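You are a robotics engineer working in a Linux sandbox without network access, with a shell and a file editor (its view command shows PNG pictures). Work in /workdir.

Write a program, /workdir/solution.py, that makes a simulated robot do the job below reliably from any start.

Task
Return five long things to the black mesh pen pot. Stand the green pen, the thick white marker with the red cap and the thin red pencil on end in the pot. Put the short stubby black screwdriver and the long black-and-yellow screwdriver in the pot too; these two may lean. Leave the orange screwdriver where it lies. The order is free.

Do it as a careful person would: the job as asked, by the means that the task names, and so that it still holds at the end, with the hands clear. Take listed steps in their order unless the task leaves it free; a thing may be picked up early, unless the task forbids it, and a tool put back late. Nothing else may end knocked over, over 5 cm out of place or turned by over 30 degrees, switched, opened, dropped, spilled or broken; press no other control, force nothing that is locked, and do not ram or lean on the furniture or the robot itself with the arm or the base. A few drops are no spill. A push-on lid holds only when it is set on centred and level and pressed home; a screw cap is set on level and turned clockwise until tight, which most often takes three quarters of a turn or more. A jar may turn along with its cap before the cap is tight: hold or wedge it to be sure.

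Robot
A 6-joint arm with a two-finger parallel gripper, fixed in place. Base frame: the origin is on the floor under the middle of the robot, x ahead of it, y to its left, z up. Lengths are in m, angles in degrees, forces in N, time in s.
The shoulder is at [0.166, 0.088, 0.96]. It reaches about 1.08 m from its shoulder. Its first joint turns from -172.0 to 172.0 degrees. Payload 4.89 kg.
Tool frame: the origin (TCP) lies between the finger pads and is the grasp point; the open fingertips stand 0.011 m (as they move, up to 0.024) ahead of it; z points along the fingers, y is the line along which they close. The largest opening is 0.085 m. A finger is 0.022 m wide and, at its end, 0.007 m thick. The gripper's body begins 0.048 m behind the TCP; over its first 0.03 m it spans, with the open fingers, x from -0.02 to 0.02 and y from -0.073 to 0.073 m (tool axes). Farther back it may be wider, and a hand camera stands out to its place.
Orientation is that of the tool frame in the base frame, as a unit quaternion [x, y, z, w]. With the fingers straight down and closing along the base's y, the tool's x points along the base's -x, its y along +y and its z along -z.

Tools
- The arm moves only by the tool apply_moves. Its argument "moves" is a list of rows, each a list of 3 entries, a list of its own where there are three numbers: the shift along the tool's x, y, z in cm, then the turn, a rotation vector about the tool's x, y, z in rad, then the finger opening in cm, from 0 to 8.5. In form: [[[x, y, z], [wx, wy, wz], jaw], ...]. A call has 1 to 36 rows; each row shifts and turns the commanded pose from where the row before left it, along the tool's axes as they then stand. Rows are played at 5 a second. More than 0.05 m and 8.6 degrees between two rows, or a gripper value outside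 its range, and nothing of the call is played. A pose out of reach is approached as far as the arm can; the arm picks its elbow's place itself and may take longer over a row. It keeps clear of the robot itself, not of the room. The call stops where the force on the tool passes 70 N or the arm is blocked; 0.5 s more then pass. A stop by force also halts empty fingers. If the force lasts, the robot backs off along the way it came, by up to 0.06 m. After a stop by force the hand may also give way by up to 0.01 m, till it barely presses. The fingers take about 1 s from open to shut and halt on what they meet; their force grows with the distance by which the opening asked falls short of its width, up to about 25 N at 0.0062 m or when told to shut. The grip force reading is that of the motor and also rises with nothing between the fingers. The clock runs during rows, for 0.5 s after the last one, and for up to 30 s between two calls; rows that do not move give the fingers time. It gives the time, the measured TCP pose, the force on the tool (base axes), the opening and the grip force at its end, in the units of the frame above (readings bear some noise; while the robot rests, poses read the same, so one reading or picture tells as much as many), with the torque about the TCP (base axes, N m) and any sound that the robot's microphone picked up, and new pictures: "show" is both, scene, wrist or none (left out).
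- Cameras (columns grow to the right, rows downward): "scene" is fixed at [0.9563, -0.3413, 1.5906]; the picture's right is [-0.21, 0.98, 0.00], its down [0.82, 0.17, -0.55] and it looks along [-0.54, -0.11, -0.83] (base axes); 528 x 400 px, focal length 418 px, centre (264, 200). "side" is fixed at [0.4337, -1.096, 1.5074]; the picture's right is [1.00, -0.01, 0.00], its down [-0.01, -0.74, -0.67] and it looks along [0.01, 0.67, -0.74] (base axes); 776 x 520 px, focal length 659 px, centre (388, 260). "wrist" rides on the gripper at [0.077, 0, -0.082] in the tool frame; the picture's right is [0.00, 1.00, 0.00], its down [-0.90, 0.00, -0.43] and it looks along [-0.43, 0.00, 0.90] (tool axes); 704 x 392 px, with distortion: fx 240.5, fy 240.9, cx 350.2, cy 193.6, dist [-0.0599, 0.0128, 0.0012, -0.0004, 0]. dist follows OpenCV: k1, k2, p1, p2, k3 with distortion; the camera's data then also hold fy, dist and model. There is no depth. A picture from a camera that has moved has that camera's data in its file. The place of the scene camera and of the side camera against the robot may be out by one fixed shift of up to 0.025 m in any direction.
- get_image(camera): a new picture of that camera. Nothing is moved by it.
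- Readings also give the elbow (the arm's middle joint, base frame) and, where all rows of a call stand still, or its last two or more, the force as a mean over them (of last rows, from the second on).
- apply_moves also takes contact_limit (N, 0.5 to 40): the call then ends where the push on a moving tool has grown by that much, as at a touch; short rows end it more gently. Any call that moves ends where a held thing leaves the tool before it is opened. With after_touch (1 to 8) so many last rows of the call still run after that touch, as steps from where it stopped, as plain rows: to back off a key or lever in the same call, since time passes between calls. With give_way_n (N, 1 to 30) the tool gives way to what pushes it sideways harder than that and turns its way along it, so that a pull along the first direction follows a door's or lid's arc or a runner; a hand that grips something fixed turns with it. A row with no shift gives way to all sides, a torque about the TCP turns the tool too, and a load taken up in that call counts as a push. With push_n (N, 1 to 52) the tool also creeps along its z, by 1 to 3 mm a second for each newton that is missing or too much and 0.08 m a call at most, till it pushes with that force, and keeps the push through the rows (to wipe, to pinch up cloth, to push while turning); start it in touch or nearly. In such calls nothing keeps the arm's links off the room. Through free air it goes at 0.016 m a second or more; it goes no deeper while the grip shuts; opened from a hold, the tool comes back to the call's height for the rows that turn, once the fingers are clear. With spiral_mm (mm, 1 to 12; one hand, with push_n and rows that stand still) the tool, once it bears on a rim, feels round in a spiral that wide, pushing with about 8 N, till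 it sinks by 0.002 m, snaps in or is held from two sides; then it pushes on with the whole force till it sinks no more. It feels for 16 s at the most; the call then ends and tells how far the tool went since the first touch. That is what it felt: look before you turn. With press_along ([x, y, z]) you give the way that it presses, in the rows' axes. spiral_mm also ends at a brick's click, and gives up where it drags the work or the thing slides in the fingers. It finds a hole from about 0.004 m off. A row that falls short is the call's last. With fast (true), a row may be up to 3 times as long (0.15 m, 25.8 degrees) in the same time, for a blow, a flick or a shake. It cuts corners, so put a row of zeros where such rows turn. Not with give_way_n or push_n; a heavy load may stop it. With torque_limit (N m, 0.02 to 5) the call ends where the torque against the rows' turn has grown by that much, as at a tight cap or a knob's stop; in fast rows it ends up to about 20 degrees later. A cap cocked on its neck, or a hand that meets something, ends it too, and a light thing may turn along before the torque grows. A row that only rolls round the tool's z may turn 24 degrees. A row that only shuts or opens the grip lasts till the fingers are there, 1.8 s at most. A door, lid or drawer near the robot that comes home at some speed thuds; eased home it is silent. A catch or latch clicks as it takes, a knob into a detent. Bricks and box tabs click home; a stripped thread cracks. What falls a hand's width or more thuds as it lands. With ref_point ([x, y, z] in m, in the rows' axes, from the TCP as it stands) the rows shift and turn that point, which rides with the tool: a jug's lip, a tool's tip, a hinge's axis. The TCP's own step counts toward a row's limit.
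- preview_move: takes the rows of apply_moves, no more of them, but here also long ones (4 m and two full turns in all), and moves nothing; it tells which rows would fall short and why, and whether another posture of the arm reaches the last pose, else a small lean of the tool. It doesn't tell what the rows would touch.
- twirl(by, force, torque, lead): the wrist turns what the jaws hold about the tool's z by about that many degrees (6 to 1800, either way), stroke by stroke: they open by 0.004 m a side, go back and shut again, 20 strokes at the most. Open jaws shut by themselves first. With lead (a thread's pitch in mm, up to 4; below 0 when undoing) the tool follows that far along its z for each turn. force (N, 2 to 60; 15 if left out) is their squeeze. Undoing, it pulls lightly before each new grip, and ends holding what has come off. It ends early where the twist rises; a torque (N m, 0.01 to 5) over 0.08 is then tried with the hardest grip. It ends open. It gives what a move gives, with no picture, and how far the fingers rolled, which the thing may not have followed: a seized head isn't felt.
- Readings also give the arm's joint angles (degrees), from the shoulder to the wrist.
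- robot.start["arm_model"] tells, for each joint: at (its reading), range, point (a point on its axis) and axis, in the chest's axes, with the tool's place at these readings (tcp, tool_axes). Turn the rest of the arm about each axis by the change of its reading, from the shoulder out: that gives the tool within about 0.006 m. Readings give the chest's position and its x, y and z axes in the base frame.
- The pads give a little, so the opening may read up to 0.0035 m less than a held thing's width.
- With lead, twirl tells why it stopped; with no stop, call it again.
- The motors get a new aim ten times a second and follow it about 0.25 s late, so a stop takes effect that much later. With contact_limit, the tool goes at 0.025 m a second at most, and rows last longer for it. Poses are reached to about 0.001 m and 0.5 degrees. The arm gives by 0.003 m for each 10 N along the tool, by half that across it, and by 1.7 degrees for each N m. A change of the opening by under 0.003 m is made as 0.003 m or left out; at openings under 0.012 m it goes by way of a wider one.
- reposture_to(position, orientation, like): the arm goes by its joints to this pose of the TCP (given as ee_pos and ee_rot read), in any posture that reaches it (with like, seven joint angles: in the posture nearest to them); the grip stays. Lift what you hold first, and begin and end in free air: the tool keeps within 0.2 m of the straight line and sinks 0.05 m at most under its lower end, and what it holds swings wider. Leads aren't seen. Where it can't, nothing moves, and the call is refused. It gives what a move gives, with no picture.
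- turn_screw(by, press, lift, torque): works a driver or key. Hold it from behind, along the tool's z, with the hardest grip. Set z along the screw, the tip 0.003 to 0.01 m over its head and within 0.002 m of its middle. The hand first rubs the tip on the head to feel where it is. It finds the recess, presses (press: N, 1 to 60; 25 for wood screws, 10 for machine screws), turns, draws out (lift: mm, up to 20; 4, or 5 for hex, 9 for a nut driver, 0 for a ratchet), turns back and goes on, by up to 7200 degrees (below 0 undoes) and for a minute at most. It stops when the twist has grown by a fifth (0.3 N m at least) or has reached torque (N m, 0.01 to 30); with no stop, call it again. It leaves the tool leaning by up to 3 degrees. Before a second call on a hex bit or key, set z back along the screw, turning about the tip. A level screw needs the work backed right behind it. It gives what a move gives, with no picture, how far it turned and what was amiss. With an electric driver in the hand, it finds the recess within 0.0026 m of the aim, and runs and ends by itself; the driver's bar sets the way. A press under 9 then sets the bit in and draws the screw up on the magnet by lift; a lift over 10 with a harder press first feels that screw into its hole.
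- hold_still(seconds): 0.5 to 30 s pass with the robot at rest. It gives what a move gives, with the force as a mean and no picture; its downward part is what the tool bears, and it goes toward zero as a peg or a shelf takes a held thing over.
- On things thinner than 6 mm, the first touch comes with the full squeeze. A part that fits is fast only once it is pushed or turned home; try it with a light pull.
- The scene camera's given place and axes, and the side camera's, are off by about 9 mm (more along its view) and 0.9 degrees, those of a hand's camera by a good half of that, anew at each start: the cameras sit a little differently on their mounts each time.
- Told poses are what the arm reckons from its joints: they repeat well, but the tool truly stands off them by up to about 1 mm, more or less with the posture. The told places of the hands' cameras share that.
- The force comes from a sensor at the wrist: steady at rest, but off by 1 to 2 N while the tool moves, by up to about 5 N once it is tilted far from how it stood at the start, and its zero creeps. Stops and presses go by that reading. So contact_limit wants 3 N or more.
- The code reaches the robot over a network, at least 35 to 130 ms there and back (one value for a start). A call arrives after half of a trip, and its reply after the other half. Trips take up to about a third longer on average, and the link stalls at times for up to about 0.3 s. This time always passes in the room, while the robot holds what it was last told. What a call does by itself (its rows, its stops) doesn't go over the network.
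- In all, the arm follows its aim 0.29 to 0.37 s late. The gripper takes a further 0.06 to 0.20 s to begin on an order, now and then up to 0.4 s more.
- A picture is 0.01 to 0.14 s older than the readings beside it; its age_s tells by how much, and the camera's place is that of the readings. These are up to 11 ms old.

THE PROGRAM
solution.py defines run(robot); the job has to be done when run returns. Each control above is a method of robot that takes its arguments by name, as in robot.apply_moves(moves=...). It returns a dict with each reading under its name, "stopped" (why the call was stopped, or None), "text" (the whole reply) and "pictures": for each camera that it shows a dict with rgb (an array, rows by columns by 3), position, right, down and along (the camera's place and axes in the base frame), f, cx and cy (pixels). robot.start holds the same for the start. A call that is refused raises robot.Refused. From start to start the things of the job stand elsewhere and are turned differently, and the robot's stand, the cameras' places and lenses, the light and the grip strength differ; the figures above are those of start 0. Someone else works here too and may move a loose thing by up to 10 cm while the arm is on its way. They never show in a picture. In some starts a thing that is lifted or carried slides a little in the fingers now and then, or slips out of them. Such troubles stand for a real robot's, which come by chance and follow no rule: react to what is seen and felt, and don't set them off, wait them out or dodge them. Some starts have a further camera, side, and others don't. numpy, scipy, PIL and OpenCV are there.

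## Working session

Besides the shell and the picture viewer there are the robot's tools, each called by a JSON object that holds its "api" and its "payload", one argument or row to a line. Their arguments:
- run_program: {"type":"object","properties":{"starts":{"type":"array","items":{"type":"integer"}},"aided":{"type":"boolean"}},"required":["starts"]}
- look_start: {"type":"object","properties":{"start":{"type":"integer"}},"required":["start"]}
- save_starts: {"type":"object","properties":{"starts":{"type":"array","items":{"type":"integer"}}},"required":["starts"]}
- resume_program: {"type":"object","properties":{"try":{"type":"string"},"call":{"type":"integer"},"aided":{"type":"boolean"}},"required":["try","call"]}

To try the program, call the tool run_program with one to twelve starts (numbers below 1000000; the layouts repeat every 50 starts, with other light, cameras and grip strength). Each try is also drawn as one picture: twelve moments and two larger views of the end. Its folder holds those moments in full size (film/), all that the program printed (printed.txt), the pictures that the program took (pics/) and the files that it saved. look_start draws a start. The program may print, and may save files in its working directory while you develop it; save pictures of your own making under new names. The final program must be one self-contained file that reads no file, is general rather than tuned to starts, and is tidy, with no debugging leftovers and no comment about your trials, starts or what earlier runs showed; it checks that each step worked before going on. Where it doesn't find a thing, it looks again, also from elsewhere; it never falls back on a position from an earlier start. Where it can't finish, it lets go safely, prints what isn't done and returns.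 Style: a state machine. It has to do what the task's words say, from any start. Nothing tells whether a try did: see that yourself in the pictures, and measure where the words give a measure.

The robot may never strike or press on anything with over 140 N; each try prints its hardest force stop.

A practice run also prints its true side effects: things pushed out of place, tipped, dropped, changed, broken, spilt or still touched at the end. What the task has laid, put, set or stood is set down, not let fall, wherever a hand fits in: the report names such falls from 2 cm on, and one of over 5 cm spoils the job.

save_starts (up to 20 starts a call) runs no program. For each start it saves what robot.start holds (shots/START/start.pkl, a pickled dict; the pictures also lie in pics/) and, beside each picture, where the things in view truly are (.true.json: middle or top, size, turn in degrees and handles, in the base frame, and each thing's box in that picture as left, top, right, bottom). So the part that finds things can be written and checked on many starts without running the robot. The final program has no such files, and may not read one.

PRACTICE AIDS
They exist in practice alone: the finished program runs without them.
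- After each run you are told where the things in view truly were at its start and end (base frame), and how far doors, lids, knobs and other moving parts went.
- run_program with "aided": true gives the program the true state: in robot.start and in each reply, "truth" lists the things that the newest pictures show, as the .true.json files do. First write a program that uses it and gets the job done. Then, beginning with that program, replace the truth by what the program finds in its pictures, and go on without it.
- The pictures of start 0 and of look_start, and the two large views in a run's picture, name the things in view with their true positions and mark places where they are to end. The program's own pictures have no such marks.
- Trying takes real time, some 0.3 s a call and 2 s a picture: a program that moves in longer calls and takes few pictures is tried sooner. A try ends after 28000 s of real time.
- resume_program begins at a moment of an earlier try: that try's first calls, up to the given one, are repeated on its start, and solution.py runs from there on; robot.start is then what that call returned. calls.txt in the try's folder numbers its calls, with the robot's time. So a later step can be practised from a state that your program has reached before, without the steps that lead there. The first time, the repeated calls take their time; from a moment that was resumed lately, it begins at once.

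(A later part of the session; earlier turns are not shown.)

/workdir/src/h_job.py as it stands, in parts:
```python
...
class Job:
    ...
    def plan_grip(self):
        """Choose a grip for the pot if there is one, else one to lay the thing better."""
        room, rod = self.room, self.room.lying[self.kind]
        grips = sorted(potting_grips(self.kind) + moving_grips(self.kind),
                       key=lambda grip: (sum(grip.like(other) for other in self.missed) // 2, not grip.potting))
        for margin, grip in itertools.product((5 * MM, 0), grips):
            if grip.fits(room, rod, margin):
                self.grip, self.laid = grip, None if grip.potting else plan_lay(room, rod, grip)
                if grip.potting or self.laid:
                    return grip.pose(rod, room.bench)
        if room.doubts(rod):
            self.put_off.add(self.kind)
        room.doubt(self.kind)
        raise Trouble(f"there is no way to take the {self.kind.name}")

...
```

{"api": "run_program", "payload": {
  "starts": [73,77,78,79,80,81,82,83],
  "aided": true
}}

```text
start 73: the program ran to its end; ended at 1314 s after 627 calls; force stops 0; side effects: pen pot was pushed out of place; picture: runs/023_start73/film.png
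truly, at the start (base frame, m): pen middle [0.774, -0.324, 0.755], turned 51.0 degrees; pen pot middle [0.409, -0.761, 0.799], turned 71.0 degrees; marker pen middle [0.62, -0.343, 0.759], turned -2.0 degrees; pencil middle [0.398, -0.394, 0.754], turned -44.0 degrees; stubby screwdriver middle [0.428, -0.597, 0.766], turned -23.0 degrees; flat screwdriver middle [0.286, -0.606, 0.765], turned 76.0 degrees
truly, at the end (base frame, m): pen middle [0.442, -0.763, 0.824], turned 139.0 degrees; pen pot middle [0.464, -0.78, 0.799], turned 23.0 degrees; marker pen middle [0.459, -0.806, 0.822], turned 126.0 degrees; pencil middle [0.482, -0.755, 0.839], turned 67.0 degrees; stubby screwdriver middle [0.391, -0.658, 0.764], turned -166.0 degrees; flat screwdriver middle [0.45, -0.746, 0.847], turned -66.0 degrees; cross screwdriver middle [0.338, -0.935, 0.765], turned -94.0 degrees; red power slider middle [0.45, -0.99, 0.783], slid to 0.011 (shut 0.0, open 0.011); pliers middle [0.2, -0.902, 0.758], turned 168.0 degrees; white data plug at the switch middle [0.515, -0.926, 0.765], turned 180.0 degrees; orange rescue stick middle [0.577, -0.822, 0.754], turned -105.0 degrees; blue backup stick middle [0.587, -0.775, 0.754], turned -70.0 degrees; network switch middle [0.5, -0.973, 0.765], turned 180.0 degrees; parts scale middle [0.14, -0.72, 0.759], turned 180.0 degrees; insulating tape middle [0.265, -1.015, 0.759], turned 180.0 degrees; empty tape core middle [0.2, -1.0, 0.759], turned 180.0 degrees
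truly, parts that move: left arrow key slides from 0 (shut) to 2 (open) mm: -0 at the start, -0 to -0 on the way, -0 at the end; down arrow key slides from 0 (shut) to 2 (open) mm: -0 at the start, -0 to -0 on the way, -0 at the end; right arrow key slides from 0 (shut) to 2 (open) mm: -0 at the start, -0 to -0 on the way, -0 at the end; right Ctrl key slides from 0 (shut) to 2 (open) mm: -0 at the start, -0 to -0 on the way, -0 at the end; Alt Gr key slides from 0 (shut) to 2 (open) mm: -0 at the start, -0 to -0 on the way, -0 at the end; up arrow key slides from 0 (shut) to 2 (open) mm: -0 at the start, -0 to -0 on the way, -0 at the end; Slash key slides from 0 (shut) to 2 (open) mm: -0 at the start, -0 to -0 on the way, -0 at the end; parts scale tare button slides from 0 (shut) to 2 (open) mm: -0 at the start, -0 to -0 on the way, -0 at the end
take: stopped in row 4: the held thing left the tool; the commanded pose is now the measured one
lay: stopped in row 4: the held thing left the tool; the commanded pose is now the measured one
approach: there is no way to take the stubby screwdriver
approach: there is no way to take the stubby screwdriver
The stubby screwdriver is nowhere to be seen.
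take: stopped in row 8: the held thing left the tool; the commanded pose is now the measured one
approach: there is no way to take the stubby screwdriver
approach: there is no way to take the stubby screwdriver
The stubby screwdriver is nowhere to be seen.
approach: there is no way to take the stubby screwdriver
approach: there is no way to take the stubby screwdriver
insert: the stubby screwdriver didn't get to the bottom of the pot
insert: the stubby screwdriver didn't get to the bottom of the pot
insert: the stubby screwdriver didn't get to the bottom of the pot
insert: the stubby screwdriver didn't get to the bottom of the pot
Not done: the stubby screwdriver is not in the pot.

start 77: the program ran to its end; ended at 393 s after 201 calls; force stops 0; side effects: none; picture: runs/023_start77/film.png
truly, at the start (base frame, m): pen middle [0.55, -0.395, 0.755], turned 85.0 degrees; pen pot middle [0.501, -0.697, 0.799], turned -80.0 degrees; marker pen middle [0.797, -0.442, 0.759], turned 166.0 degrees; pencil middle [0.469, -0.464, 0.754], turned -121.0 degrees; stubby screwdriver middle [0.253, -0.386, 0.766], turned 31.0 degrees; flat screwdriver middle [0.335, -0.706, 0.765], turned -44.0 degrees; parts scale tare button middle [0.085, -0.634, 0.769], slid to -0.0 (shut 0.0, open 0.002); parts scale middle [0.14, -0.72, 0.759], turned 180.0 degrees
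truly, at the end (base frame, m): pen middle [0.479, -0.689, 0.824], turned 147.0 degrees; pen pot middle [0.503, -0.7, 0.799], turned -80.0 degrees; marker pen middle [0.485, -0.715, 0.821], turned -62.0 degrees; pencil middle [0.511, -0.671, 0.838], turned 95.0 degrees; stubby screwdriver middle [0.52, -0.715, 0.801], turned -35.0 degrees; flat screwdriver middle [0.48, -0.669, 0.858], turned -67.0 degrees; blue backup stick middle [0.587, -0.775, 0.754], turned -70.0 degrees; orange rescue stick middle [0.577, -0.822, 0.754], turned -105.0 degrees; cross screwdriver middle [0.338, -0.935, 0.765], turned -94.0 degrees; white data plug at the switch middle [0.515, -0.926, 0.765], turned -180.0 degrees; memory card middle [0.648, -0.678, 0.751], turned -140.0 degrees; memory card middle [0.654, -0.728, 0.751], turned 162.0 degrees; spare drive middle [0.65, -0.788, 0.751], turned -156.0 degrees; red power slider middle [0.45, -0.99, 0.783], slid to 0.011 (shut 0.0, open 0.011); parts scale middle [0.14, -0.72, 0.759], turned 180.0 degrees; network switch middle [0.5, -0.973, 0.765], turned -180.0 degrees
truly, parts that move: parts scale tare button slides from 0 (shut) to 2 (open) mm: -0 at the start, -0 to -0 on the way, -0 at the end; left arrow key slides from 0 (shut) to 2 (open) mm: -0 at the start, -0 to -0 on the way, -0 at the end; down arrow key slides from 0 (shut) to 2 (open) mm: -0 at the start, -0 to -0 on the way, -0 at the end; right Ctrl key slides from 0 (shut) to 2 (open) mm: -0 at the start, -0 to -0 on the way, -0 at the end; Alt Gr key slides from 0 (shut) to 2 (open) mm: -0 at the start, -0 to -0 on the way, -0 at the end; up arrow key slides from 0 (shut) to 2 (open) mm: -0 at the start, -0 to -0 on the way, -0 at the end; Slash key slides from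 0 (shut) to 2 (open) mm: -0 at the start, -0 to -0 on the way, -0 at the end; full stop key slides from 0 (shut) to 2 (open) mm: -0 at the start, -0 to -0 on the way, -0 at the end
carry: stopped in row 5: the held thing left the tool; the commanded pose is now the measured one

start 78: the program ran to its end; ended at 358 s after 185 calls; force stops 0; side effects: none; picture: runs/023_start78/film.png
truly, at the start (base frame, m): pen middle [0.886, -0.416, 0.755], turned -80.0 degrees; pen pot middle [0.44, -0.832, 0.799], turned -80.0 degrees; marker pen middle [0.581, -0.58, 0.759], turned 75.0 degrees; pencil middle [0.473, -0.354, 0.754], turned -49.0 degrees; stubby screwdriver middle [0.299, -0.476, 0.766], turned 37.0 degrees; flat screwdriver middle [0.3, -0.585, 0.765], turned -180.0 degrees; parts scale tare button middle [0.085, -0.634, 0.769], slid to -0.0 (shut 0.0, open 0.002); parts scale middle [0.14, -0.72, 0.759], turned 180.0 degrees
truly, at the end (base frame, m): pen middle [0.421, -0.827, 0.824], turned -30.0 degrees; pen pot middle [0.445, -0.837, 0.799], turned -78.0 degrees; marker pen middle [0.425, -0.848, 0.821], turned -69.0 degrees; pencil middle [0.456, -0.808, 0.838], turned 89.0 degrees; stubby screwdriver middle [0.454, -0.851, 0.801], turned 113.0 degrees; flat screwdriver middle [0.423, -0.805, 0.858], turned -66.0 degrees; cross screwdriver middle [0.338, -0.935, 0.765], turned -94.0 degrees; red power slider middle [0.45, -0.99, 0.783], slid to 0.011 (shut 0.0, open 0.011); pliers middle [0.201, -0.902, 0.758], turned 168.0 degrees; bolt middle [0.333, -1.151, 1.008], turned 175.0 degrees; white data plug at the switch middle [0.515, -0.926, 0.765], turned -180.0 degrees; memory card middle [0.344, -1.162,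 1.097], turned -18.0 degrees; bolt middle [0.258, -1.155, 1.008], turned -177.0 degrees; network switch middle [0.5, -0.973, 0.765], turned -180.0 degrees; insulating tape middle [0.265, -1.015, 0.759], turned 180.0 degrees; empty tape core middle [0.2, -1.0, 0.759], turned 180.0 degrees
truly, parts that move: parts scale tare button slides from 0 (shut) to 2 (open) mm: -0 at the start, -0 to -0 on the way, -0 at the end; left arrow key slides from 0 (shut) to 2 (open) mm: -0 at the start, -0 to -0 on the way, -0 at the end; right Ctrl key slides from 0 (shut) to 2 (open) mm: -0 at the start, -0 to -0 on the way, -0 at the end; Alt Gr key slides from 0 (shut) to 2 (open) mm: -0 at the start, -0 to -0 on the way, -0 at the end; down arrow key slides from 0 (shut) to 2 (open) mm: -0 at the start, -0 to -0 on the way, -0 at the end; space bar slides from 0 (shut) to 2 (open) mm: -0 at the start, -0 to -0 on the way, -0 at the end; full stop key slides from 0 (shut) to 2 (open) mm: -0 at the start, -0 to -0 on the way, -0 at the end; Comma key slides from 0 (shut) to 2 (open) mm: -0 at the start, -0 to -0 on the way, -0 at the end
take: stopped in row 4: the held thing left the tool; the commanded pose is now the measured one

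start 79: the program ran to its end; ended at 391 s after 201 calls; force stops 0; side effects: none; picture: runs/023_start79/film.png
truly, at the start (base frame, m): pen middle [0.345, 0.809, 0.755], turned -116.0 degrees; pen pot middle [0.674, 0.48, 0.799], turned -60.0 degrees; marker pen middle [0.286, 0.666, 0.759], turned -7.0 degrees; pencil middle [0.436, 0.32, 0.754], turned 99.0 degrees; stubby screwdriver middle [0.433, 0.181, 0.766], turned 159.0 degrees; flat screwdriver middle [0.64, 0.329, 0.765], turned -144.0 degrees; parts scale tare button middle [0.584, 0.085, 0.769], slid to -0.0 (shut 0.0, open 0.002); parts scale middle [0.67, 0.14, 0.759], turned -90.0 degrees; nut middle [0.598, -0.048, 0.768], turned -90.0 degrees
truly, at the end (base frame, m): pen middle [0.662, 0.458, 0.824], turned -110.0 degrees; pen pot middle [0.675, 0.483, 0.799], turned -59.0 degrees; marker pen middle [0.69, 0.469, 0.821], turned 33.0 degrees; pencil middle [0.647, 0.497, 0.839], turned 164.0 degrees; stubby screwdriver middle [0.684, 0.496, 0.801], turned -135.0 degrees; flat screwdriver middle [0.64, 0.465, 0.857], turned 12.0 degrees; cross screwdriver middle [0.885, 0.338, 0.765], turned -4.0 degrees; blue backup stick middle [0.725, 0.587, 0.754], turned 20.0 degrees; orange rescue stick middle [0.772, 0.577, 0.754], turned -15.0 degrees; white data plug at the switch middle [0.876, 0.515, 0.765], turned -90.0 degrees; red power slider middle [0.94, 0.45, 0.783], slid to 0.011 (shut 0.0, open 0.011); pliers middle [0.852, 0.201, 0.758], turned -102.0 degrees; parts scale middle [0.67, 0.14, 0.759], turned -90.0 degrees; network switch middle [0.923, 0.5, 0.765], turned -90.0 degrees; memory card middle [0.678, 0.654, 0.751], turned -108.0 degrees; spare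 drive middle [0.738, 0.65, 0.751], turned -66.0 degrees
truly, parts that move: parts scale tare button slides from 0 (shut) to 2 (open) mm: -0 at the start, -0 to -0 on the way, -0 at the end; left arrow key slides from 0 (shut) to 2 (open) mm: -0 at the start, -0 to -0 on the way, -0 at the end; down arrow key slides from 0 (shut) to 2 (open) mm: -0 at the start, -0 to -0 on the way, -0 at the end; right Ctrl key slides from 0 (shut) to 2 (open) mm: -0 at the start, -0 to -0 on the way, -0 at the end; right arrow key slides from 0 (shut) to 2 (open) mm: -0 at the start, -0 to -0 on the way, -0 at the end; Alt Gr key slides from 0 (shut) to 2 (open) mm: -0 at the start, -0 to -0 on the way, -0 at the end; up arrow key slides from 0 (shut) to 2 (open) mm: -0 at the start, -0 to -0 on the way, -0 at the end; space bar slides from 0 (shut) to 2 (open) mm: -0 at the start, -0 to -0 on the way, -0 at the end

start 80: the program ran to its end; ended at 449 s after 243 calls; force stops 0; side effects: none; picture: runs/023_start80/film.png
truly, at the start (base frame, m): pen middle [0.692, -0.416, 0.755], turned -95.0 degrees; pen pot middle [0.52, -0.627, 0.799], turned 63.0 degrees; marker pen middle [0.517, -0.327, 0.759], turned -106.0 degrees; pencil middle [0.384, -0.503, 0.754], turned 171.0 degrees; stubby screwdriver middle [0.27, -0.346, 0.766], turned 24.0 degrees; flat screwdriver middle [0.25, -0.585, 0.765], turned -180.0 degrees
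truly, at the end (base frame, m): pen middle [0.495, -0.615, 0.824], turned 162.0 degrees; pen pot middle [0.52, -0.627, 0.799], turned 63.0 degrees; marker pen middle [0.502, -0.641, 0.821], turned -57.0 degrees; pencil middle [0.534, -0.599, 0.839], turned 63.0 degrees; stubby screwdriver middle [0.531, -0.638, 0.801], turned 133.0 degrees; flat screwdriver middle [0.505, -0.592, 0.858], turned -79.0 degrees; blue backup stick middle [0.537, -0.775, 0.754], turned -70.0 degrees; memory card middle [0.598, -0.678, 0.751], turned -140.0 degrees; memory card middle [0.604, -0.728, 0.751], turned 162.0 degrees; orange rescue stick middle [0.527, -0.822, 0.754], turned -105.0 degrees; spare drive middle [0.6, -0.788, 0.751], turned -156.0 degrees; brass spacer middle [0.593, -0.847, 0.753], turned -75.0 degrees; brass spacer middle [0.615, -0.832, 0.753], turned -20.0 degrees; white data plug at the switch middle [0.465, -0.926, 0.765], turned -180.0 degrees; brass spacer middle [0.578, -0.875, 0.753], turned -118.0 degrees; brass spacer middle [0.612, -0.862, 0.753], turned -160.0 degrees
truly, parts that move: right Ctrl key slides from 0 (shut) to 2 (open) mm: -0 at the start, -0 to -0 on the way, -0 at the end; Alt Gr key slides from 0 (shut) to 2 (open) mm: -0 at the start, -0 to -0 on the way, -0 at the end; right Shift key slides from 0 (shut) to 2 (open) mm: -0 at the start, -0 to -0 on the way, -0 at the end; Slash key slides from 0 (shut) to 2 (open) mm: -0 at the start, -0 to -0 on the way, -0 at the end; full stop key slides from 0 (shut) to 2 (open) mm: -0 at the start, -0 to -0 on the way, -0 at the end; Comma key slides from 0 (shut) to 2 (open) mm: -0 at the start, -0 to -0 on the way, -0 at the end; Enter key slides from 0 (shut) to 2 (open) mm: -0 at the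 start, -0 to -0 on the way, -0 at the end; right arrow key slides from 0 (shut) to 2 (open) mm: -0 at the start, -0 to -0 on the way, -0 at the end
take: stopped in row 7: the held thing left the tool; the commanded pose is now the measured one
carry: stopped in row 6: the held thing left the tool; the commanded pose is now the measured one
take: stopped in row 7: the held thing left the tool; the commanded pose is now the measured one
carry: stopped in row 8: the held thing left the tool; the commanded pose is now the measured one

start 81: the program ran to its end; ended at 369 s after 183 calls; force stops 0; side effects: none; picture: runs/023_start81/film.png
truly, at the start (base frame, m): pen middle [0.809, -0.373, 0.755], turned -137.0 degrees; pen pot middle [0.354, -0.728, 0.799], turned 161.0 degrees; marker pen middle [0.56, -0.398, 0.759], turned -104.0 degrees; pencil middle [0.305, -0.539, 0.754], turned -10.0 degrees; stubby screwdriver middle [0.467, -0.723, 0.766], turned 64.0 degrees; flat screwdriver middle [0.3, -0.635, 0.765], turned -180.0 degrees; parts scale tare button middle [0.085, -0.684, 0.769], slid to -0.0 (shut 0.0, open 0.002); parts scale middle [0.14, -0.77, 0.759], turned 180.0 degrees
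truly, at the end (base frame, m): pen middle [0.34, -0.704, 0.824], turned 124.0 degrees; pen pot middle [0.354, -0.728, 0.799], turned 161.0 degrees; marker pen middle [0.333, -0.731, 0.821], turned -72.0 degrees; pencil middle [0.374, -0.705, 0.839], turned 51.0 degrees; stubby screwdriver middle [0.362, -0.741, 0.801], turned 121.0 degrees; flat screwdriver middle [0.352, -0.689, 0.857], turned -92.0 degrees; parts scale middle [0.14, -0.77, 0.759], turned 180.0 degrees; parts scale tare button middle [0.085, -0.684, 0.769], slid to -0.0 (shut 0.0, open 0.002); pliers middle [0.201, -0.952, 0.758], turned 168.0 degrees; cross screwdriver middle [0.338, -0.985, 0.765], turned -94.0 degrees; steel parts dish middle [-0.07, -0.71, 0.771], turned 180.0 degrees; empty tape core middle [0.2, -1.05, 0.759], turned 180.0 degrees; blue backup stick middle [0.587, -0.825, 0.754], turned -70.0 degrees; insulating tape middle [0.265, -1.065, 0.759], turned 180.0 degrees; orange rescue stick middle [0.577, -0.872, 0.754], turned -105.0 degrees
truly, parts that move: parts scale tare button slides from 0 (shut) to 2 (open) mm: -0 at the start, -0 to -0 on the way, -0 at the end; down arrow key slides from 0 (shut) to 2 (open) mm: -0 at the start, -0 to -0 on the way, -0 at the end; left arrow key slides from 0 (shut) to 2 (open) mm: -0 at the start, -0 to -0 on the way, -0 at the end; right arrow key slides from 0 (shut) to 2 (open) mm: -0 at the start, -0 to -0 on the way, -0 at the end; right Ctrl key slides from 0 (shut) to 2 (open) mm: -0 at the start, -0 to -0 on the way, -0 at the end; Alt Gr key slides from 0 (shut) to 2 (open) mm: -0 at the start, -0 to -0 on the way, -0 at the end; up arrow key slides from 0 (shut) to 2 (open) mm: -0 at the start, -0 to -0 on the way, -0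 at the end; Slash key slides from 0 (shut) to 2 (open) mm: -0 at the start, -0 to -0 on the way, -0 at the end

start 82: the program ran to its end; ended at 1800 s after 875 calls; force stops 0; side effects: none; picture: runs/023_start82/film.png
truly, at the start (base frame, m): pen middle [0.774, -0.543, 0.755], turned -7.0 degrees; pen pot middle [0.252, -0.787, 0.799], turned 42.0 degrees; marker pen middle [0.654, -0.428, 0.759], turned 146.0 degrees; pencil middle [0.383, -0.512, 0.754], turned -31.0 degrees; stubby screwdriver middle [0.374, -0.681, 0.766], turned -102.0 degrees; flat screwdriver middle [0.253, -0.61, 0.765], turned 97.0 degrees; parts scale tare button middle [0.035, -0.684, 0.769], slid to -0.0 (shut 0.0, open 0.002); nut middle [-0.098, -0.698, 0.768], turned 180.0 degrees; nut middle [-0.142, -0.694, 0.768], turned -130.0 degrees; steel parts dish middle [-0.12, -0.71, 0.771], turned 180.0 degrees; nut middle [-0.124, -0.73, 0.768], turned -155.0 degrees; parts scale middle [0.09, -0.77, 0.759], turned 180.0 degrees; sponge middle [-0.135, -0.85, 0.766]
truly, at the end (base frame, m): pen middle [0.28, -0.774, 0.824], turned 168.0 degrees; pen pot middle [0.254, -0.786, 0.799], turned 48.0 degrees; marker pen middle [0.43, -0.622, 0.76], turned 161.0 degrees; pencil middle [0.232, -0.766, 0.836], turned 126.0 degrees; stubby screwdriver middle [0.273, -0.789, 0.8], turned 51.0 degrees; flat screwdriver middle [0.244, -0.822, 0.854], turned -93.0 degrees; memory card middle [0.598, -0.728, 0.751], turned -140.0 degrees; blue backup stick middle [0.537, -0.825, 0.754], turned -70.0 degrees; memory card middle [0.604, -0.778, 0.751], turned 162.0 degrees; orange rescue stick middle [0.527, -0.872, 0.754], turned -105.0 degrees; parts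 scale middle [0.09, -0.77, 0.759], turned 180.0 degrees; spare drive middle [0.6, -0.838, 0.751], turned -156.0 degrees; parts scale tare button middle [0.035, -0.684, 0.769], slid to -0.0 (shut 0.0, open 0.002); brass spacer middle [0.593, -0.897, 0.753], turned -75.0 degrees; brass spacer middle [0.615, -0.882, 0.753], turned -20.0 degrees; cross screwdriver middle [0.288, -0.985, 0.765], turned -94.0 degrees
truly, parts that move: parts scale tare button slides from 0 (shut) to 2 (open) mm: -0 at the start, -0 to -0 on the way, -0 at the end; right Ctrl key slides from 0 (shut) to 2 (open) mm: -0 at the start, -0 to -0 on the way, -0 at the end; Alt Gr key slides from 0 (shut) to 2 (open) mm: -0 at the start, -0 to -0 on the way, -0 at the end; Slash key slides from 0 (shut) to 2 (open) mm: -0 at the start, -0 to -0 on the way, -0 at the end; full stop key slides from 0 (shut) to 2 (open) mm: -0 at the start, -0 to -0 on the way, -0 at the end; right Shift key slides from 0 (shut) to 2 (open) mm: -0 at the start, -0 to -0 on the way, -0 at the end; Semicolon key slides from 0 (shut) to 2 (open) mm: -0 at the start, -0 to -0 on the way, -0 at the end; Quote key slides from 0 (shut) to 2 (open) mm: -0 at the start, -0 to -0 on the way, -0 at the end
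take: stopped in row 5: the held thing left the tool; the commanded pose is now the measured one
take: stopped in row 9: the held thing left the tool; the commanded pose is now the measured one
insert: the long screwdriver didn't get to the bottom of the pot
insert: the long screwdriver didn't get to the bottom of the pot
straighten: there is no way to take the marker where it stands
straighten: there is no way to take the pen where it stands
straighten: the hand met something on its way in
insert: the pen didn't get to the bottom of the pot
insert: the pen didn't get to the bottom of the pot
insert: the marker didn't get to the bottom of the pot
insert: the marker didn't get to the bottom of the pot
insert: the marker didn't get to the bottom of the pot
insert: the marker didn't get to the bottom of the pot
take: stopped in row 4: the held thing left the tool; the commanded pose is now the measured one
carry: stopped in row 7: the held thing left the tool; the commanded pose is now the measured one
take: stopped in row 5: the held thing left the tool; the commanded pose is now the measured one
insert: the marker didn't get to the bottom of the pot
insert: the marker didn't get to the bottom of the pot
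insert: the marker didn't get to the bottom of the pot
insert: the marker didn't get to the bottom of the pot
lay: stopped in row 6: the held thing left the tool; the commanded pose is now the measured one
take: stopped in row 8: the held thing left the tool; the commanded pose is now the measured one
insert: the marker didn't get to the bottom of the pot
insert: the marker didn't get to the bottom of the pot
Not done: the marker is not in the pot.
Not sure: the long screwdriver went into the pot, but shows neither there nor on the bench.

start 83: the program ran to its end; ended at 358 s after 185 calls; force stops 0; side effects: none; picture: runs/023_start83/film.png
truly, at the start (base frame, m): pen middle [0.724, -0.378, 0.755], turned 94.0 degrees; pen pot middle [0.523, -0.69, 0.799], turned 10.0 degrees; marker pen middle [0.487, -0.502, 0.759], turned -141.0 degrees; pencil middle [0.673, -0.49, 0.754], turned 2.0 degrees; stubby screwdriver middle [0.357, -0.361, 0.766], turned -94.0 degrees; flat screwdriver middle [0.283, -0.671, 0.765], turned 83.0 degrees; parts scale tare button middle [0.085, -0.634, 0.769], slid to -0.0 (shut 0.0, open 0.002); parts scale middle [0.14, -0.72, 0.759], turned 180.0 degrees
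truly, at the end (base frame, m): pen middle [0.5, -0.684, 0.823], turned 156.0 degrees; pen pot middle [0.525, -0.691, 0.799], turned 10.0 degrees; marker pen middle [0.508, -0.708, 0.821], turned -60.0 degrees; pencil middle [0.537, -0.662, 0.839], turned 85.0 degrees; stubby screwdriver middle [0.536, -0.704, 0.801], turned 135.0 degrees; flat screwdriver middle [0.501, -0.66, 0.852], turned -41.0 degrees; blue backup stick middle [0.587, -0.775, 0.754], turned -70.0 degrees; orange rescue stick middle [0.577, -0.822, 0.754], turned -105.0 degrees; memory card middle [0.648, -0.678, 0.751], turned -140.0 degrees; memory card middle [0.654, -0.728, 0.751], turned 162.0 degrees; cross screwdriver middle [0.338, -0.935, 0.765], turned -94.0 degrees; white data plug at the switch middle [0.515, -0.926, 0.765], turned -180.0 degrees; spare drive middle [0.65, -0.788, 0.751], turned -156.0 degrees; brass spacer middle [0.643, -0.847, 0.753], turned -75.0 degrees; red power slider middle [0.45, -0.99, 0.783], slid to 0.011 (shut 0.0, open 0.011); brass spacer middle [0.628, -0.875, 0.753], turned -118.0 degrees
truly, parts that move: parts scale tare button slides from 0 (shut) to 2 (open) mm: -0 at the start, -0 to -0 on the way, -0 at the end; right Ctrl key slides from 0 (shut) to 2 (open) mm: -0 at the start, -0 to -0 on the way, -0 at the end; right Shift key slides from 0 (shut) to 2 (open) mm: -0 at the start, -0 to -0 on the way, -0 at the end; Alt Gr key slides from 0 (shut) to 2 (open) mm: -0 at the start, -0 to -0 on the way, -0 at the end; Slash key slides from 0 (shut) to 2 (open) mm: -0 at the start, -0 to -0 on the way, -0 at the end; Enter key slides from 0 (shut) to 2 (open) mm: -0 at the start, -0 to -0 on the way, -0 at the end; right arrow key slides from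 0 (shut) to 2 (open) mm: -0 at the start, -0 to -0 on the way, -0 at the end; down arrow key slides from 0 (shut) to 2 (open) mm: -0 at the start, -0 to -0 on the way, -0 at the end
carry: stopped in row 19: the held thing left the tool; the commanded pose is now the measured one
```

```bash
cd /workdir; S='s/; the commanded pose is now the measured one//; s/the held thing left the tool/LEFT/; s/Trouble(//; s/stubby screwdriver/stub/; s/long screwdriver/drvr/'; grep "stub" runs/023_start73/trace.txt | sed "$S" | cut -c1-125 | sed -n 5,22p; echo; grep -v "locate_pot ok\|pot_strayed ok\|approach\|take  " runs/023_start82/trace.txt | sed "$S" | cut -c1-110 | awk '$1>150 && $1<300' | head -42
```

```text
  31    73 take     TROUBLE stub 'stopped in row 4: LEFT') gap 0.9 at [ 0.406 -0.591  0.865]
  38    84 search   locate stub 0.69 [ 0.436 -0.605] err 3 -0 -1 yaw 2
  40    93 approach locate stub 0.74 [ 0.439 -0.606] err 6 -0 -1 yaw 2
  43    98 approach locate stub 0.79 [ 0.439 -0.606] err 5 0 -1 yaw 2
  44   100 approach stub end 1 slant 90 potting 0 -> take
  50   110 lay      TROUBLE stub 'stopped in row 4: LEFT') gap 0.0 at [ 0.412 -0.604  0.901]
  56   120 search   locate stub 0.59 [ 0.297 -0.715] err 1 7 2 yaw -1
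  56   120 approach TROUBLE stub 'there is no way to take the stub') gap 52.9 at [ 0.447 -0.653  0.979]
  60   130 search   locate stub 0.61 [ 0.295 -0.715] err 2 5 3 yaw 5
  60   130 approach TROUBLE stub 'there is no way to take the stub') gap 52.4 at [ 0.294 -0.766  0.978]
  93   192 search   locate stub NO [0.63, 0.55, 0.47]
 107   223 search   locate stub NO [0.57, 0.34, 0.34]
 125   265 search   locate stub NO [0.47, 0.41, 0.36]
 148   317 search   locate stub 0.62 [ 0.295 -0.715] err 2 5 3 yaw 4
 148   317 approach TROUBLE stub 'there is no way to take the stub') gap 28.1 at [ 0.294 -0.766  0.978]
 152   327 search   locate stub 0.63 [ 0.295 -0.715] err 2 5 3 yaw 4
 152   327 approach TROUBLE stub 'there is no way to take the stub') gap 28.1 at [ 0.293 -0.766  0.979]
 191   397 search   locate stub NO [0.6, 0.54, 0.44]

 157   320 carry    slot r 16 az 118 hand 0 -> insert
 162   333 insert     touch foot [14.  9.  3.] F [0.7, -2.4, 3.5]
 162   333 insert   -> release
 173   349 verify     stub 0.40 lean 6 az -84 err -1 5 6 yaw 80 true 7
 173   349 verify     mark 0.48 lean 1 az 62 err 1 0 -4 yaw 58 true 0
 173   349 verify     pen 0.48 lean 9 az -155 err -1 2 3 yaw 2 true 10
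 173   349 verify     pncl 0.42 lean 12 az 149 err 4 -2 2 yaw 8 true 6
 193   385 search   locate drvr 0.65 [ 0.208 -0.619] err -2 -4 4 yaw -2
 207   408 carry    slot r 10 az 160 hand 60 -> insert
 211   418 insert     touch foot [ 2. 11. 94.] F [-0.8, -2.2, 3.4]
 211   418 insert   TROUBLE drvr "the drvr didn't get to the bottom of the pot") gap 33.1 at [ 0.25  -0.778  1
 215   424 carry    slot r 4 az 160 hand 60 -> insert
 219   439 insert     touch foot [ 1.  2. 12.] F [-0.8, -2.4, 3.6]
 219   439 insert   TROUBLE drvr "the drvr didn't get to the bottom of the pot") gap 33.1 at [ 0.259 -0.755  0
 223   446 carry    slot r 10 az 340 hand 0 -> insert
 228   462 insert     touch foot [ -4. -12.   2.] F [0.1, -2.7, 3.9]
 228   462 insert   -> release
 245   486 verify     stub 0.40 lean 6 az -84 err 1 10 -3 yaw 149 true 6
 245   486 verify     mark 0.51 lean 32 az 57 err -1 3 -1 yaw -7 true 15
 245   486 verify     pen 0.53 lean 35 az 76 err 0 2 0 yaw -1 true 31
 245   486 verify     pncl 0.49 lean 29 az 75 err 3 1 7 yaw -0 true 32
 245   486 verify     drvr 0.07 lean 4 az 8 err -10 -48 65 yaw -163 true 25
 251   498 search   locate drvr NO [0.13, 0.12, 0.11]
 255   504 search   locate drvr NO [0.22, 0.2, 0.2]
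 269   533 search   locate drvr NO [0.3, 0.15, 0.12]
 287   566 search   locate drvr NO [0.17, 0.12, 0.11]
 287   566 straighten TROUBLE mark 'there is no way to take the marker where it stands') gap 41.2 at [ 0.618 -
 287   566 straighten TROUBLE pen 'there is no way to take the pen where it stands') gap 41.2 at [ 0.618 -0.76
 293   588 straighten slant 45 place 73 gap 7.2
 295   592 carry    slot r 16 az 238 hand 0 -> insert
```

```bash
cd /workdir; ls; ls src dev; wc -l src/*.py; ls tries 2>/dev/null | tail -20
```

```text
dev
pics
runs
shots
solution.py
src
start0
dev:
a.png
aim.py
b.png
brief.py
ed.py
ends.py
exp1.py
exp2.py
exp3.py
exp4.py
exp5.py
exp_common.py
held.pkl
kin_test.py
leans.py
lib0.py
lint.py
load.py
mk.sh
pots.py
pots2.py
pots3.py
prof.py
rim.py
sheet.py
show.py
showpot.py
stubcases.py
t10.py
t23.py
t23b.py
t28.py
t_bare.py
t_blob.py
t_change.py
t_clutter.py
t_col.py
t_cues.py
t_cues2.py
t_cues3.py
t_f1.py
t_fallen.py
t_fixed.py
t_grips.py
t_held.py
t_lr.py
t_lr2.py
t_orange.py
t_p2.py
t_pics.py
t_pitch.py
t_pivot.py
t_pot.py
t_potted.py
t_show.py
t_slide.py
t_slips.py
t_spread.py
t_strayed.py
t_stub.py
t_stub2.py
t_stub3.py
t_stub4.py
t_stub5.py
t_survey.py
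t_tint.py
t_where.py
trace.py
util.py

src:
a_head.py
b_things.py
b_things2.py
c_view.py
c_view2.py
c_view3.py
d_arm.py
e_room.py
f_plan.py
g_eyes.py
h_job.py
   79 src/a_head.py
  101 src/b_things.py
   36 src/b_things2.py
  142 src/c_view.py
  236 src/c_view2.py
  132 src/c_view3.py
  125 src/d_arm.py
  147 src/e_room.py
  175 src/f_plan.py
  123 src/g_eyes.py
  347 src/h_job.py
 1643 total
```

```bash
cd /workdir; cat src/h_job.py
```

```text
# ---------------------------------------------------------------- the job

MAX_TRIES = 16
MAX_REGRIPS = 4
MAX_TROUBLES = 40
MAX_LEAN = 20 * DEG
FIRST_LOOKS, FURTHER_LOOKS = ((-60, 40), (0, 5), (60, 40)), ((100, 35), (0, 45), (-100, 35))  # bearings and slopes


class Job:
    """The state machine. Each state is a method that returns the next state, or None at the end."""

    def __init__(self, robot):
        self.robot = robot
        self.arm = Arm(robot)
        self.room = Room(self.arm.kin)
        self.eyes = Eyes(robot, self.arm, self.room)
        self.kind = self.grip = self.slot = self.laid = None
        self.tries = dict.fromkeys(KINDS, 0)
        self.regrips = {kind: [] for kind in KINDS}  # poses at which it was tried to take a thing out of the pot
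        self.troubles = 0
        self.unchecked = False  # the pot has been worked in since the last look into it
        self.unsure = set()  # things that should be in the pot, but may be on the bench
        self.put_off = set()  # things that wait till another has been taken
        self.missed = []  # grips that have come up empty
        self.blocked = []  # feet in the pot, from its middle, that didn't reach the bottom

    def run(self):
        state = self.choose
        while state is not None:
            try:
                state = state()
            except (Trouble, self.robot.Refused) as trouble:
                print(f"{state.__name__}: {trouble}")
                self.troubles += 1
                state = self.recover if self.troubles < MAX_TROUBLES + 5 else None
        self.report()

    def report(self):
        for kind in KINDS:
            if kind not in self.room.potted:
                print(f"Not done: the {kind.name} is not in the pot.")
            elif self.room.potted[kind].score < POTTED_SEEN[kind]:
                print(f"Not sure: the {kind.name} went into the pot, but shows neither there nor on the bench.")
            elif self.leans(kind):
                print(f"Not done: the {kind.name} leans by {self.room.potted[kind].lean() / DEG:.0f} degrees.")

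    def leans(self, kind):
        rod = self.room.potted[kind]
        return kind in STANDING and rod.score > POTTED_SEEN[kind] and rod.lean() > MAX_LEAN

    def wanted(self, kind):
        if kind in self.room.potted:
            return self.leans(kind) and len(self.regrips[kind]) < MAX_REGRIPS and self.tries[kind] < MAX_TRIES // 2
        return self.tries[kind] < MAX_TRIES

    def choose(self):
        """Decide what comes next."""
        room, holding = self.room, self.arm.held is not None
        if self.troubles >= MAX_TROUBLES:
            return self.put_back if holding else None
        if room.centre is None:
            return self.survey
        if not room.pot_found:
            return self.search_pot
        if holding:
            return self.carry if self.grip.potting and len(self.blocked) < 4 else self.put_back
        if self.unchecked:
            return self.verify
        if self.unsure:
            self.kind = self.unsure.pop()
            return self.search
        todo = list(filter(self.wanted, KINDS))
        if not todo:
            return None
        if self.put_off.issuperset(todo):
            self.put_off.clear()
        self.kind = next(kind for kind in todo if kind not in self.put_off)
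        self.tries[self.kind] += 1
        if self.kind in room.potted:
            return self.straighten
        return self.approach if self.kind in room.lying else self.search

    # -------- finding

    def survey(self):
        """Look the bench over, calibrate the hand camera on its mottled top, and find the pot and the things."""
        room, eyes = self.room, self.eyes
        places, aim = eyes.from_afar([kind for kind in KINDS if kind.bands])
        centre = (np.min(places, axis=0) + np.max(places, axis=0)) / 2 if len(places) > 2 else aim
        centre[2] = room.bench
        views = eyes.look_round(centre, 0.25, 6)
        for twist, slant in ((-80, 30), (0, 0), (80, 30)):
            views += eyes.look(centre, 0.3, twist, slant)
        eyes.mount, room.bench = calibrate(views, room.bench)
        eyes.first_views, room.centre = views, np.append(centre[:2], room.bench)
        eyes.locate_pot(views, centre, 0.52)
        for kind in reversed(KINDS):
            eyes.locate(kind, views, centre, JOB_RADIUS)
        return self.choose

    def sweeps(self, hints):
        """Ever wider looks: yields the views, and the middle and radius of what they show."""
        centre, look_round = self.room.centre, self.eyes.look_round
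        for spot in hints:
            spot = np.append(spot[:2], self.room.bench)
            if math.dist(spot, centre) < JOB_RADIUS:
                yield look_round(spot, 0.06, 2, 0.32), spot, 0.3
        yield look_round(centre, 0.25, 7), centre, JOB_RADIUS
        yield look_round(centre, 0.3, 9, 0.3, 15), centre, JOB_RADIUS

    def search_pot(self):
        hints = [] if self.room.pot is None else [self.room.pot]
        if not any(self.eyes.locate_pot(*sweep) for sweep in self.sweeps(hints)):
            print("The pen pot is nowhere to be seen.")
            self.troubles = MAX_TROUBLES
        return self.choose

    def search(self):
        """Look for the thing on the bench. If it seems to be in the pot, it has to show more plainly here."""
        kind, room = self.kind, self.room
        inside = room.potted.get(kind)
        least = max(THING_SEEN, inside.score + 0.15) if inside else THING_SEEN
        last = inside or room.last_seen.get(kind)
        hints = ([last.centre] if last else []) + (self.eyes.from_afar([kind])[0] if kind.bands else [])
        for views, spot, radius in self.sweeps(hints):
            for other in [rod for rod in room.lying.values() if math.dist(rod.centre, spot) < radius]:
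                self.eyes.track(other, views)  # a falling thing may have knocked it aside
            if self.eyes.locate(kind, views, spot, radius, least):
                room.potted.pop(kind, None)
                return self.choose if inside else self.approach
        return self.choose if inside else self.search_in_pot

    def search_in_pot(self):
        """The thing isn't on the bench; it may have fallen into the pot."""
        kind, room = self.kind, self.room
        views = self.look_into_pot(FIRST_LOOKS, max(room.pot_top() - room.bench, 2 * kind.half))
        inside = max((fit_potted(Rod(kind, room.pot + kind.half * UP, way * UP), views, room.pot) for way in (1, -1)),
                     key=lambda rod: rod.score)
        if inside.score > POTTED_SEEN[kind] + 0.1:
            room.potted[kind], self.unchecked = inside, True
        else:
            print(f"The {kind.name} is nowhere to be seen.")
            self.tries[kind] += 2
            self.put_off.add(kind)
            room.lookalikes[kind].clear()
        return self.choose

    # -------- taking

    def plan_grip(self):
        """Choose a grip for the pot if there is one, else one to lay the thing better."""
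        room, rod = self.room, self.room.lying[self.kind]
        grips = sorted(potting_grips(self.kind) + moving_grips(self.kind),
                       key=lambda grip: (sum(grip.like(other) for other in self.missed) // 2, not grip.potting))
        for margin, grip in itertools.product((5 * MM, 0), grips):
            if grip.fits(room, rod, margin):
                self.grip, self.laid = grip, None if grip.potting else plan_lay(room, rod, grip)
                if grip.potting or self.laid:
                    return grip.pose(rod, room.bench)
        if room.doubts(rod):
            self.put_off.add(self.kind)
        room.doubt(self.kind)
        raise Trouble(f"there is no way to take the {self.kind.name}")

    def approach(self):
        """Come down over the thing in two steps, finding it anew at each."""
        arm, room, kind = self.arm, self.room, self.kind
        pose = self.plan_grip()
        arm.opening = self.grip.opening
        self.eyes.swing_to(room.above(pose, arm.load()))
        for rise in (HOVER, 0):
            if not self.eyes.track(room.lying[kind], [self.eyes.snap()]):
                room.doubt(kind)
                raise Trouble(f"the {kind.name} is not where it was seen")
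            pose = self.grip.pose(room.lying[kind], room.bench)
            over = Pose(np.append(pose.p[:2], arm.pose.p[2]), pose.R)
            distance, angle = arm.pose.apart(over)
            if distance > 0.015 or angle > 12 * DEG or not self.grip.fits(room, room.lying[kind], 0):
                return self.recover
            arm.straight(over)
            if rise and arm.straight(pose.shifted(rise * UP), touch=6):
                self.missed.append(self.grip)
                raise Trouble("the hand met something on its way down")
        return self.take

    def take(self):
        """Feel for the bench with the fingertips, shut them just above it and lift."""
        arm, room, kind = self.arm, self.room, self.kind
        rod = room.lying[kind]
        pose = self.grip.pose(rod, room.bench)
        seen = rod.seen_from(pose)
        self.missed.append(self.grip)
        if arm.straight(pose.shifted(6 * MM * UP), touch=5) or arm.straight(pose.shifted(-6 * MM * UP), MM, touch=3):
            pose = pose.shifted(max(arm.pose.p[2] + 1.5 * MM - pose.p[2], -3 * MM) * UP)
        arm.straight(pose)
        room.doubt(kind)
        self.shut_on(seen)
        self.eyes.note_taken(rod)
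        if not self.grip.potting:
            arm.straight(room.above(arm.pose, arm.load(), 0))
            return self.lay
        arm.straight(plan_lift(room, arm.pose, arm.load(), kind))
        return self.carry

    def straighten(self):
        """Take a thing that leans too far by its top, and draw it out of the pot to stand it anew."""
        arm, room, rod = self.arm, self.room, self.room.potted[self.kind]
        self.put_off.add(self.kind)
        plan = plan_regrip(room, rod, self.regrips[self.kind])
        if plan is None:
            raise Trouble(f"there is no way to take the {self.kind.name} where it stands")
        self.grip, pose = plan
        self.regrips[self.kind].append(pose)
        arm.opening, self.unchecked = self.grip.opening, True
        self.eyes.swing_to(room.above(backed_off(pose), arm.load()))
        if arm.straight(backed_off(pose), touch=4) or arm.straight(pose, touch=3):
            raise Trouble("the hand met something on its way in")
        self.shut_on(rod.seen_from(pose))
        del room.potted[self.kind]
        arm.straight(drawn_along(pose, rod), 0.01)
        self.draw_out()
        return self.carry

    def shut_on(self, seen):
        """Shut the fingers on a thing that was seen here in the tool frame; they bring it to their middle."""
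        self.arm.set_opening(0)
        if not self.gripping():
            raise Trouble(f"the fingers missed the {self.kind.name}")
        self.arm.held = Rod(self.kind, seen.centre * [1, 0, 1], unit(seen.axis * [1, 0, 1]))
        for record in (self.room.lookalikes[self.kind], self.missed, self.blocked, self.put_off):
            record.clear()

    def gripping(self):
        return max(2 * MM, self.grip.width / 2 - 2 * MM) < self.arm.gap < self.grip.width + 6 * MM

    def draw_out(self):
        """Go straight up, as far as the arm can; a swing rises on by itself."""
        with contextlib.suppress(FellShort):
            self.arm.straight(self.room.above(self.arm.pose, self.arm.load()))

    def let_go(self):
        gap = self.arm.gap
        for spare in (4 * MM, 10 * MM):
            self.arm.set_opening(gap + spare)
        self.arm.held = None

    # -------- setting down

    def put_back(self):
        self.laid = self.room.last_seen[self.kind]
        return self.lay

    def lay(self):
        """Set the held thing down on the bench."""
        arm, room, laid = self.arm, self.room, self.laid
        pose = pose_holding(arm.held, 0, laid.centre, laid.axis, np.cross(self.grip.end * laid.axis, UP))
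        self.eyes.swing_to(room.above(pose, arm.load(), 0))
        if not arm.straight(pose.shifted(0.008 * UP), touch=5):
            arm.straight(pose.shifted(-0.012 * UP), MM, touch=3)
        arm.straight(arm.pose.shifted(MM * UP))
        self.let_go()
        room.note_lying(laid)
        self.draw_out()
        return self.choose

    def carry(self):
        """Bring the thing near the pot, find the pot anew and choose a free part of it."""
        arm, room = self.arm, self.room
        aside = heading(bearing(room.pot - arm.kin.base) + math.pi / 2)
        aside *= math.copysign(0.07, aside @ (room.centre - room.pot))
        if not self.eyes.locate_pot(self.eyes.look(room.pot + aside, 0.3, 0, 15), room.pot, NEARBY):
            raise Trouble("the pot doesn't show where it was")
        self.slot = plan_slot(room, arm.held, self.grip, arm.gap, self.blocked)
        if self.slot is None:
            print(f"The {self.kind.name} doesn't go into the pot as it is held.")
            return self.put_back
        return self.insert

    def slot_pose(self, height):
        return self.slot.pose(self.room.pot, self.arm.held, self.grip.end, height)

    def insert(self):
        """Lower the thing till its foot meets the pot's bottom, once the pot has shown to be still there."""
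        arm, room, eyes = self.arm, self.room, self.eyes
        self.blocked.append(self.slot.radius * heading(self.slot.angle))
        self.unchecked = True
        eyes.swing_to(room.above(self.slot_pose(0.04), arm.load()))
        if not arm.straight(self.slot_pose(POT_HEIGHT + 0.012), touch=5) and not eyes.pot_strayed():
            if not arm.follow([self.slot_pose(height) for height in np.linspace(0.102, 0.006, 15)], touch=4):
                arm.straight(self.slot_pose(-0.028), MM, touch=3)
            foot = arm.held.moved(arm.pose).at(self.grip.end * self.kind.half)
            if foot[2] - room.bench - POT_FLOOR < 0.012:
                return self.release
        raise Trouble(f"the {self.kind.name} didn't get to the bottom of the pot")

    def release(self):
        arm, room = self.arm, self.room
        arm.straight(arm.pose.shifted(0.7 * MM * UP))
        room.potted[self.kind] = arm.held.moved(arm.pose)
        self.let_go()
        arm.straight(backed_off(arm.pose), 0.01)
        self.draw_out()
        return self.verify

    # -------- checking

    def look_into_pot(self, looks, height):
        """Views into the pot from above things of this height."""
        views = [view for look in looks for view in self.eyes.look(self.room.pot + 0.07 * UP, height + 0.1, *look)]
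        if not views:
            raise Trouble("the arm can't get a look into the pot")
        return views

    def verify(self):
        """Look into the pot from several sides. What doesn't show there will be looked for on the bench."""
        room, views = self.room, []
        for looks in (FIRST_LOOKS, FURTHER_LOOKS):
            views += self.look_into_pot(looks, room.pot_top() - room.bench)
            if not self.eyes.locate_pot(views, room.pot, NEARBY):
                raise Trouble("the pot doesn't show where it was")
            hidden = self.eyes.track_potted(views)
            if not hidden and not any(map(self.leans, room.potted)):
                break
        self.unsure |= hidden
        self.unchecked = False
        return self.choose

    def recover(self):
        """Get the hand clear after a step went wrong."""
        arm, room = self.arm, self.room
        if arm.held is not None:
            arm.set_opening(0)
            if not self.gripping():
                if room.note_lost(arm.held.moved(arm.pose)):
                    self.unchecked = True
                    self.unsure.add(self.kind)
                arm.held = None
        if arm.held is None and arm.opening == 0:
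            arm.set_opening(self.grip.opening)
        if room.headroom(place_spheres(arm.load(), arm.pose)) < 0:
            self.draw_out()
        return self.choose


def run(robot):
    Job(robot).run()
```

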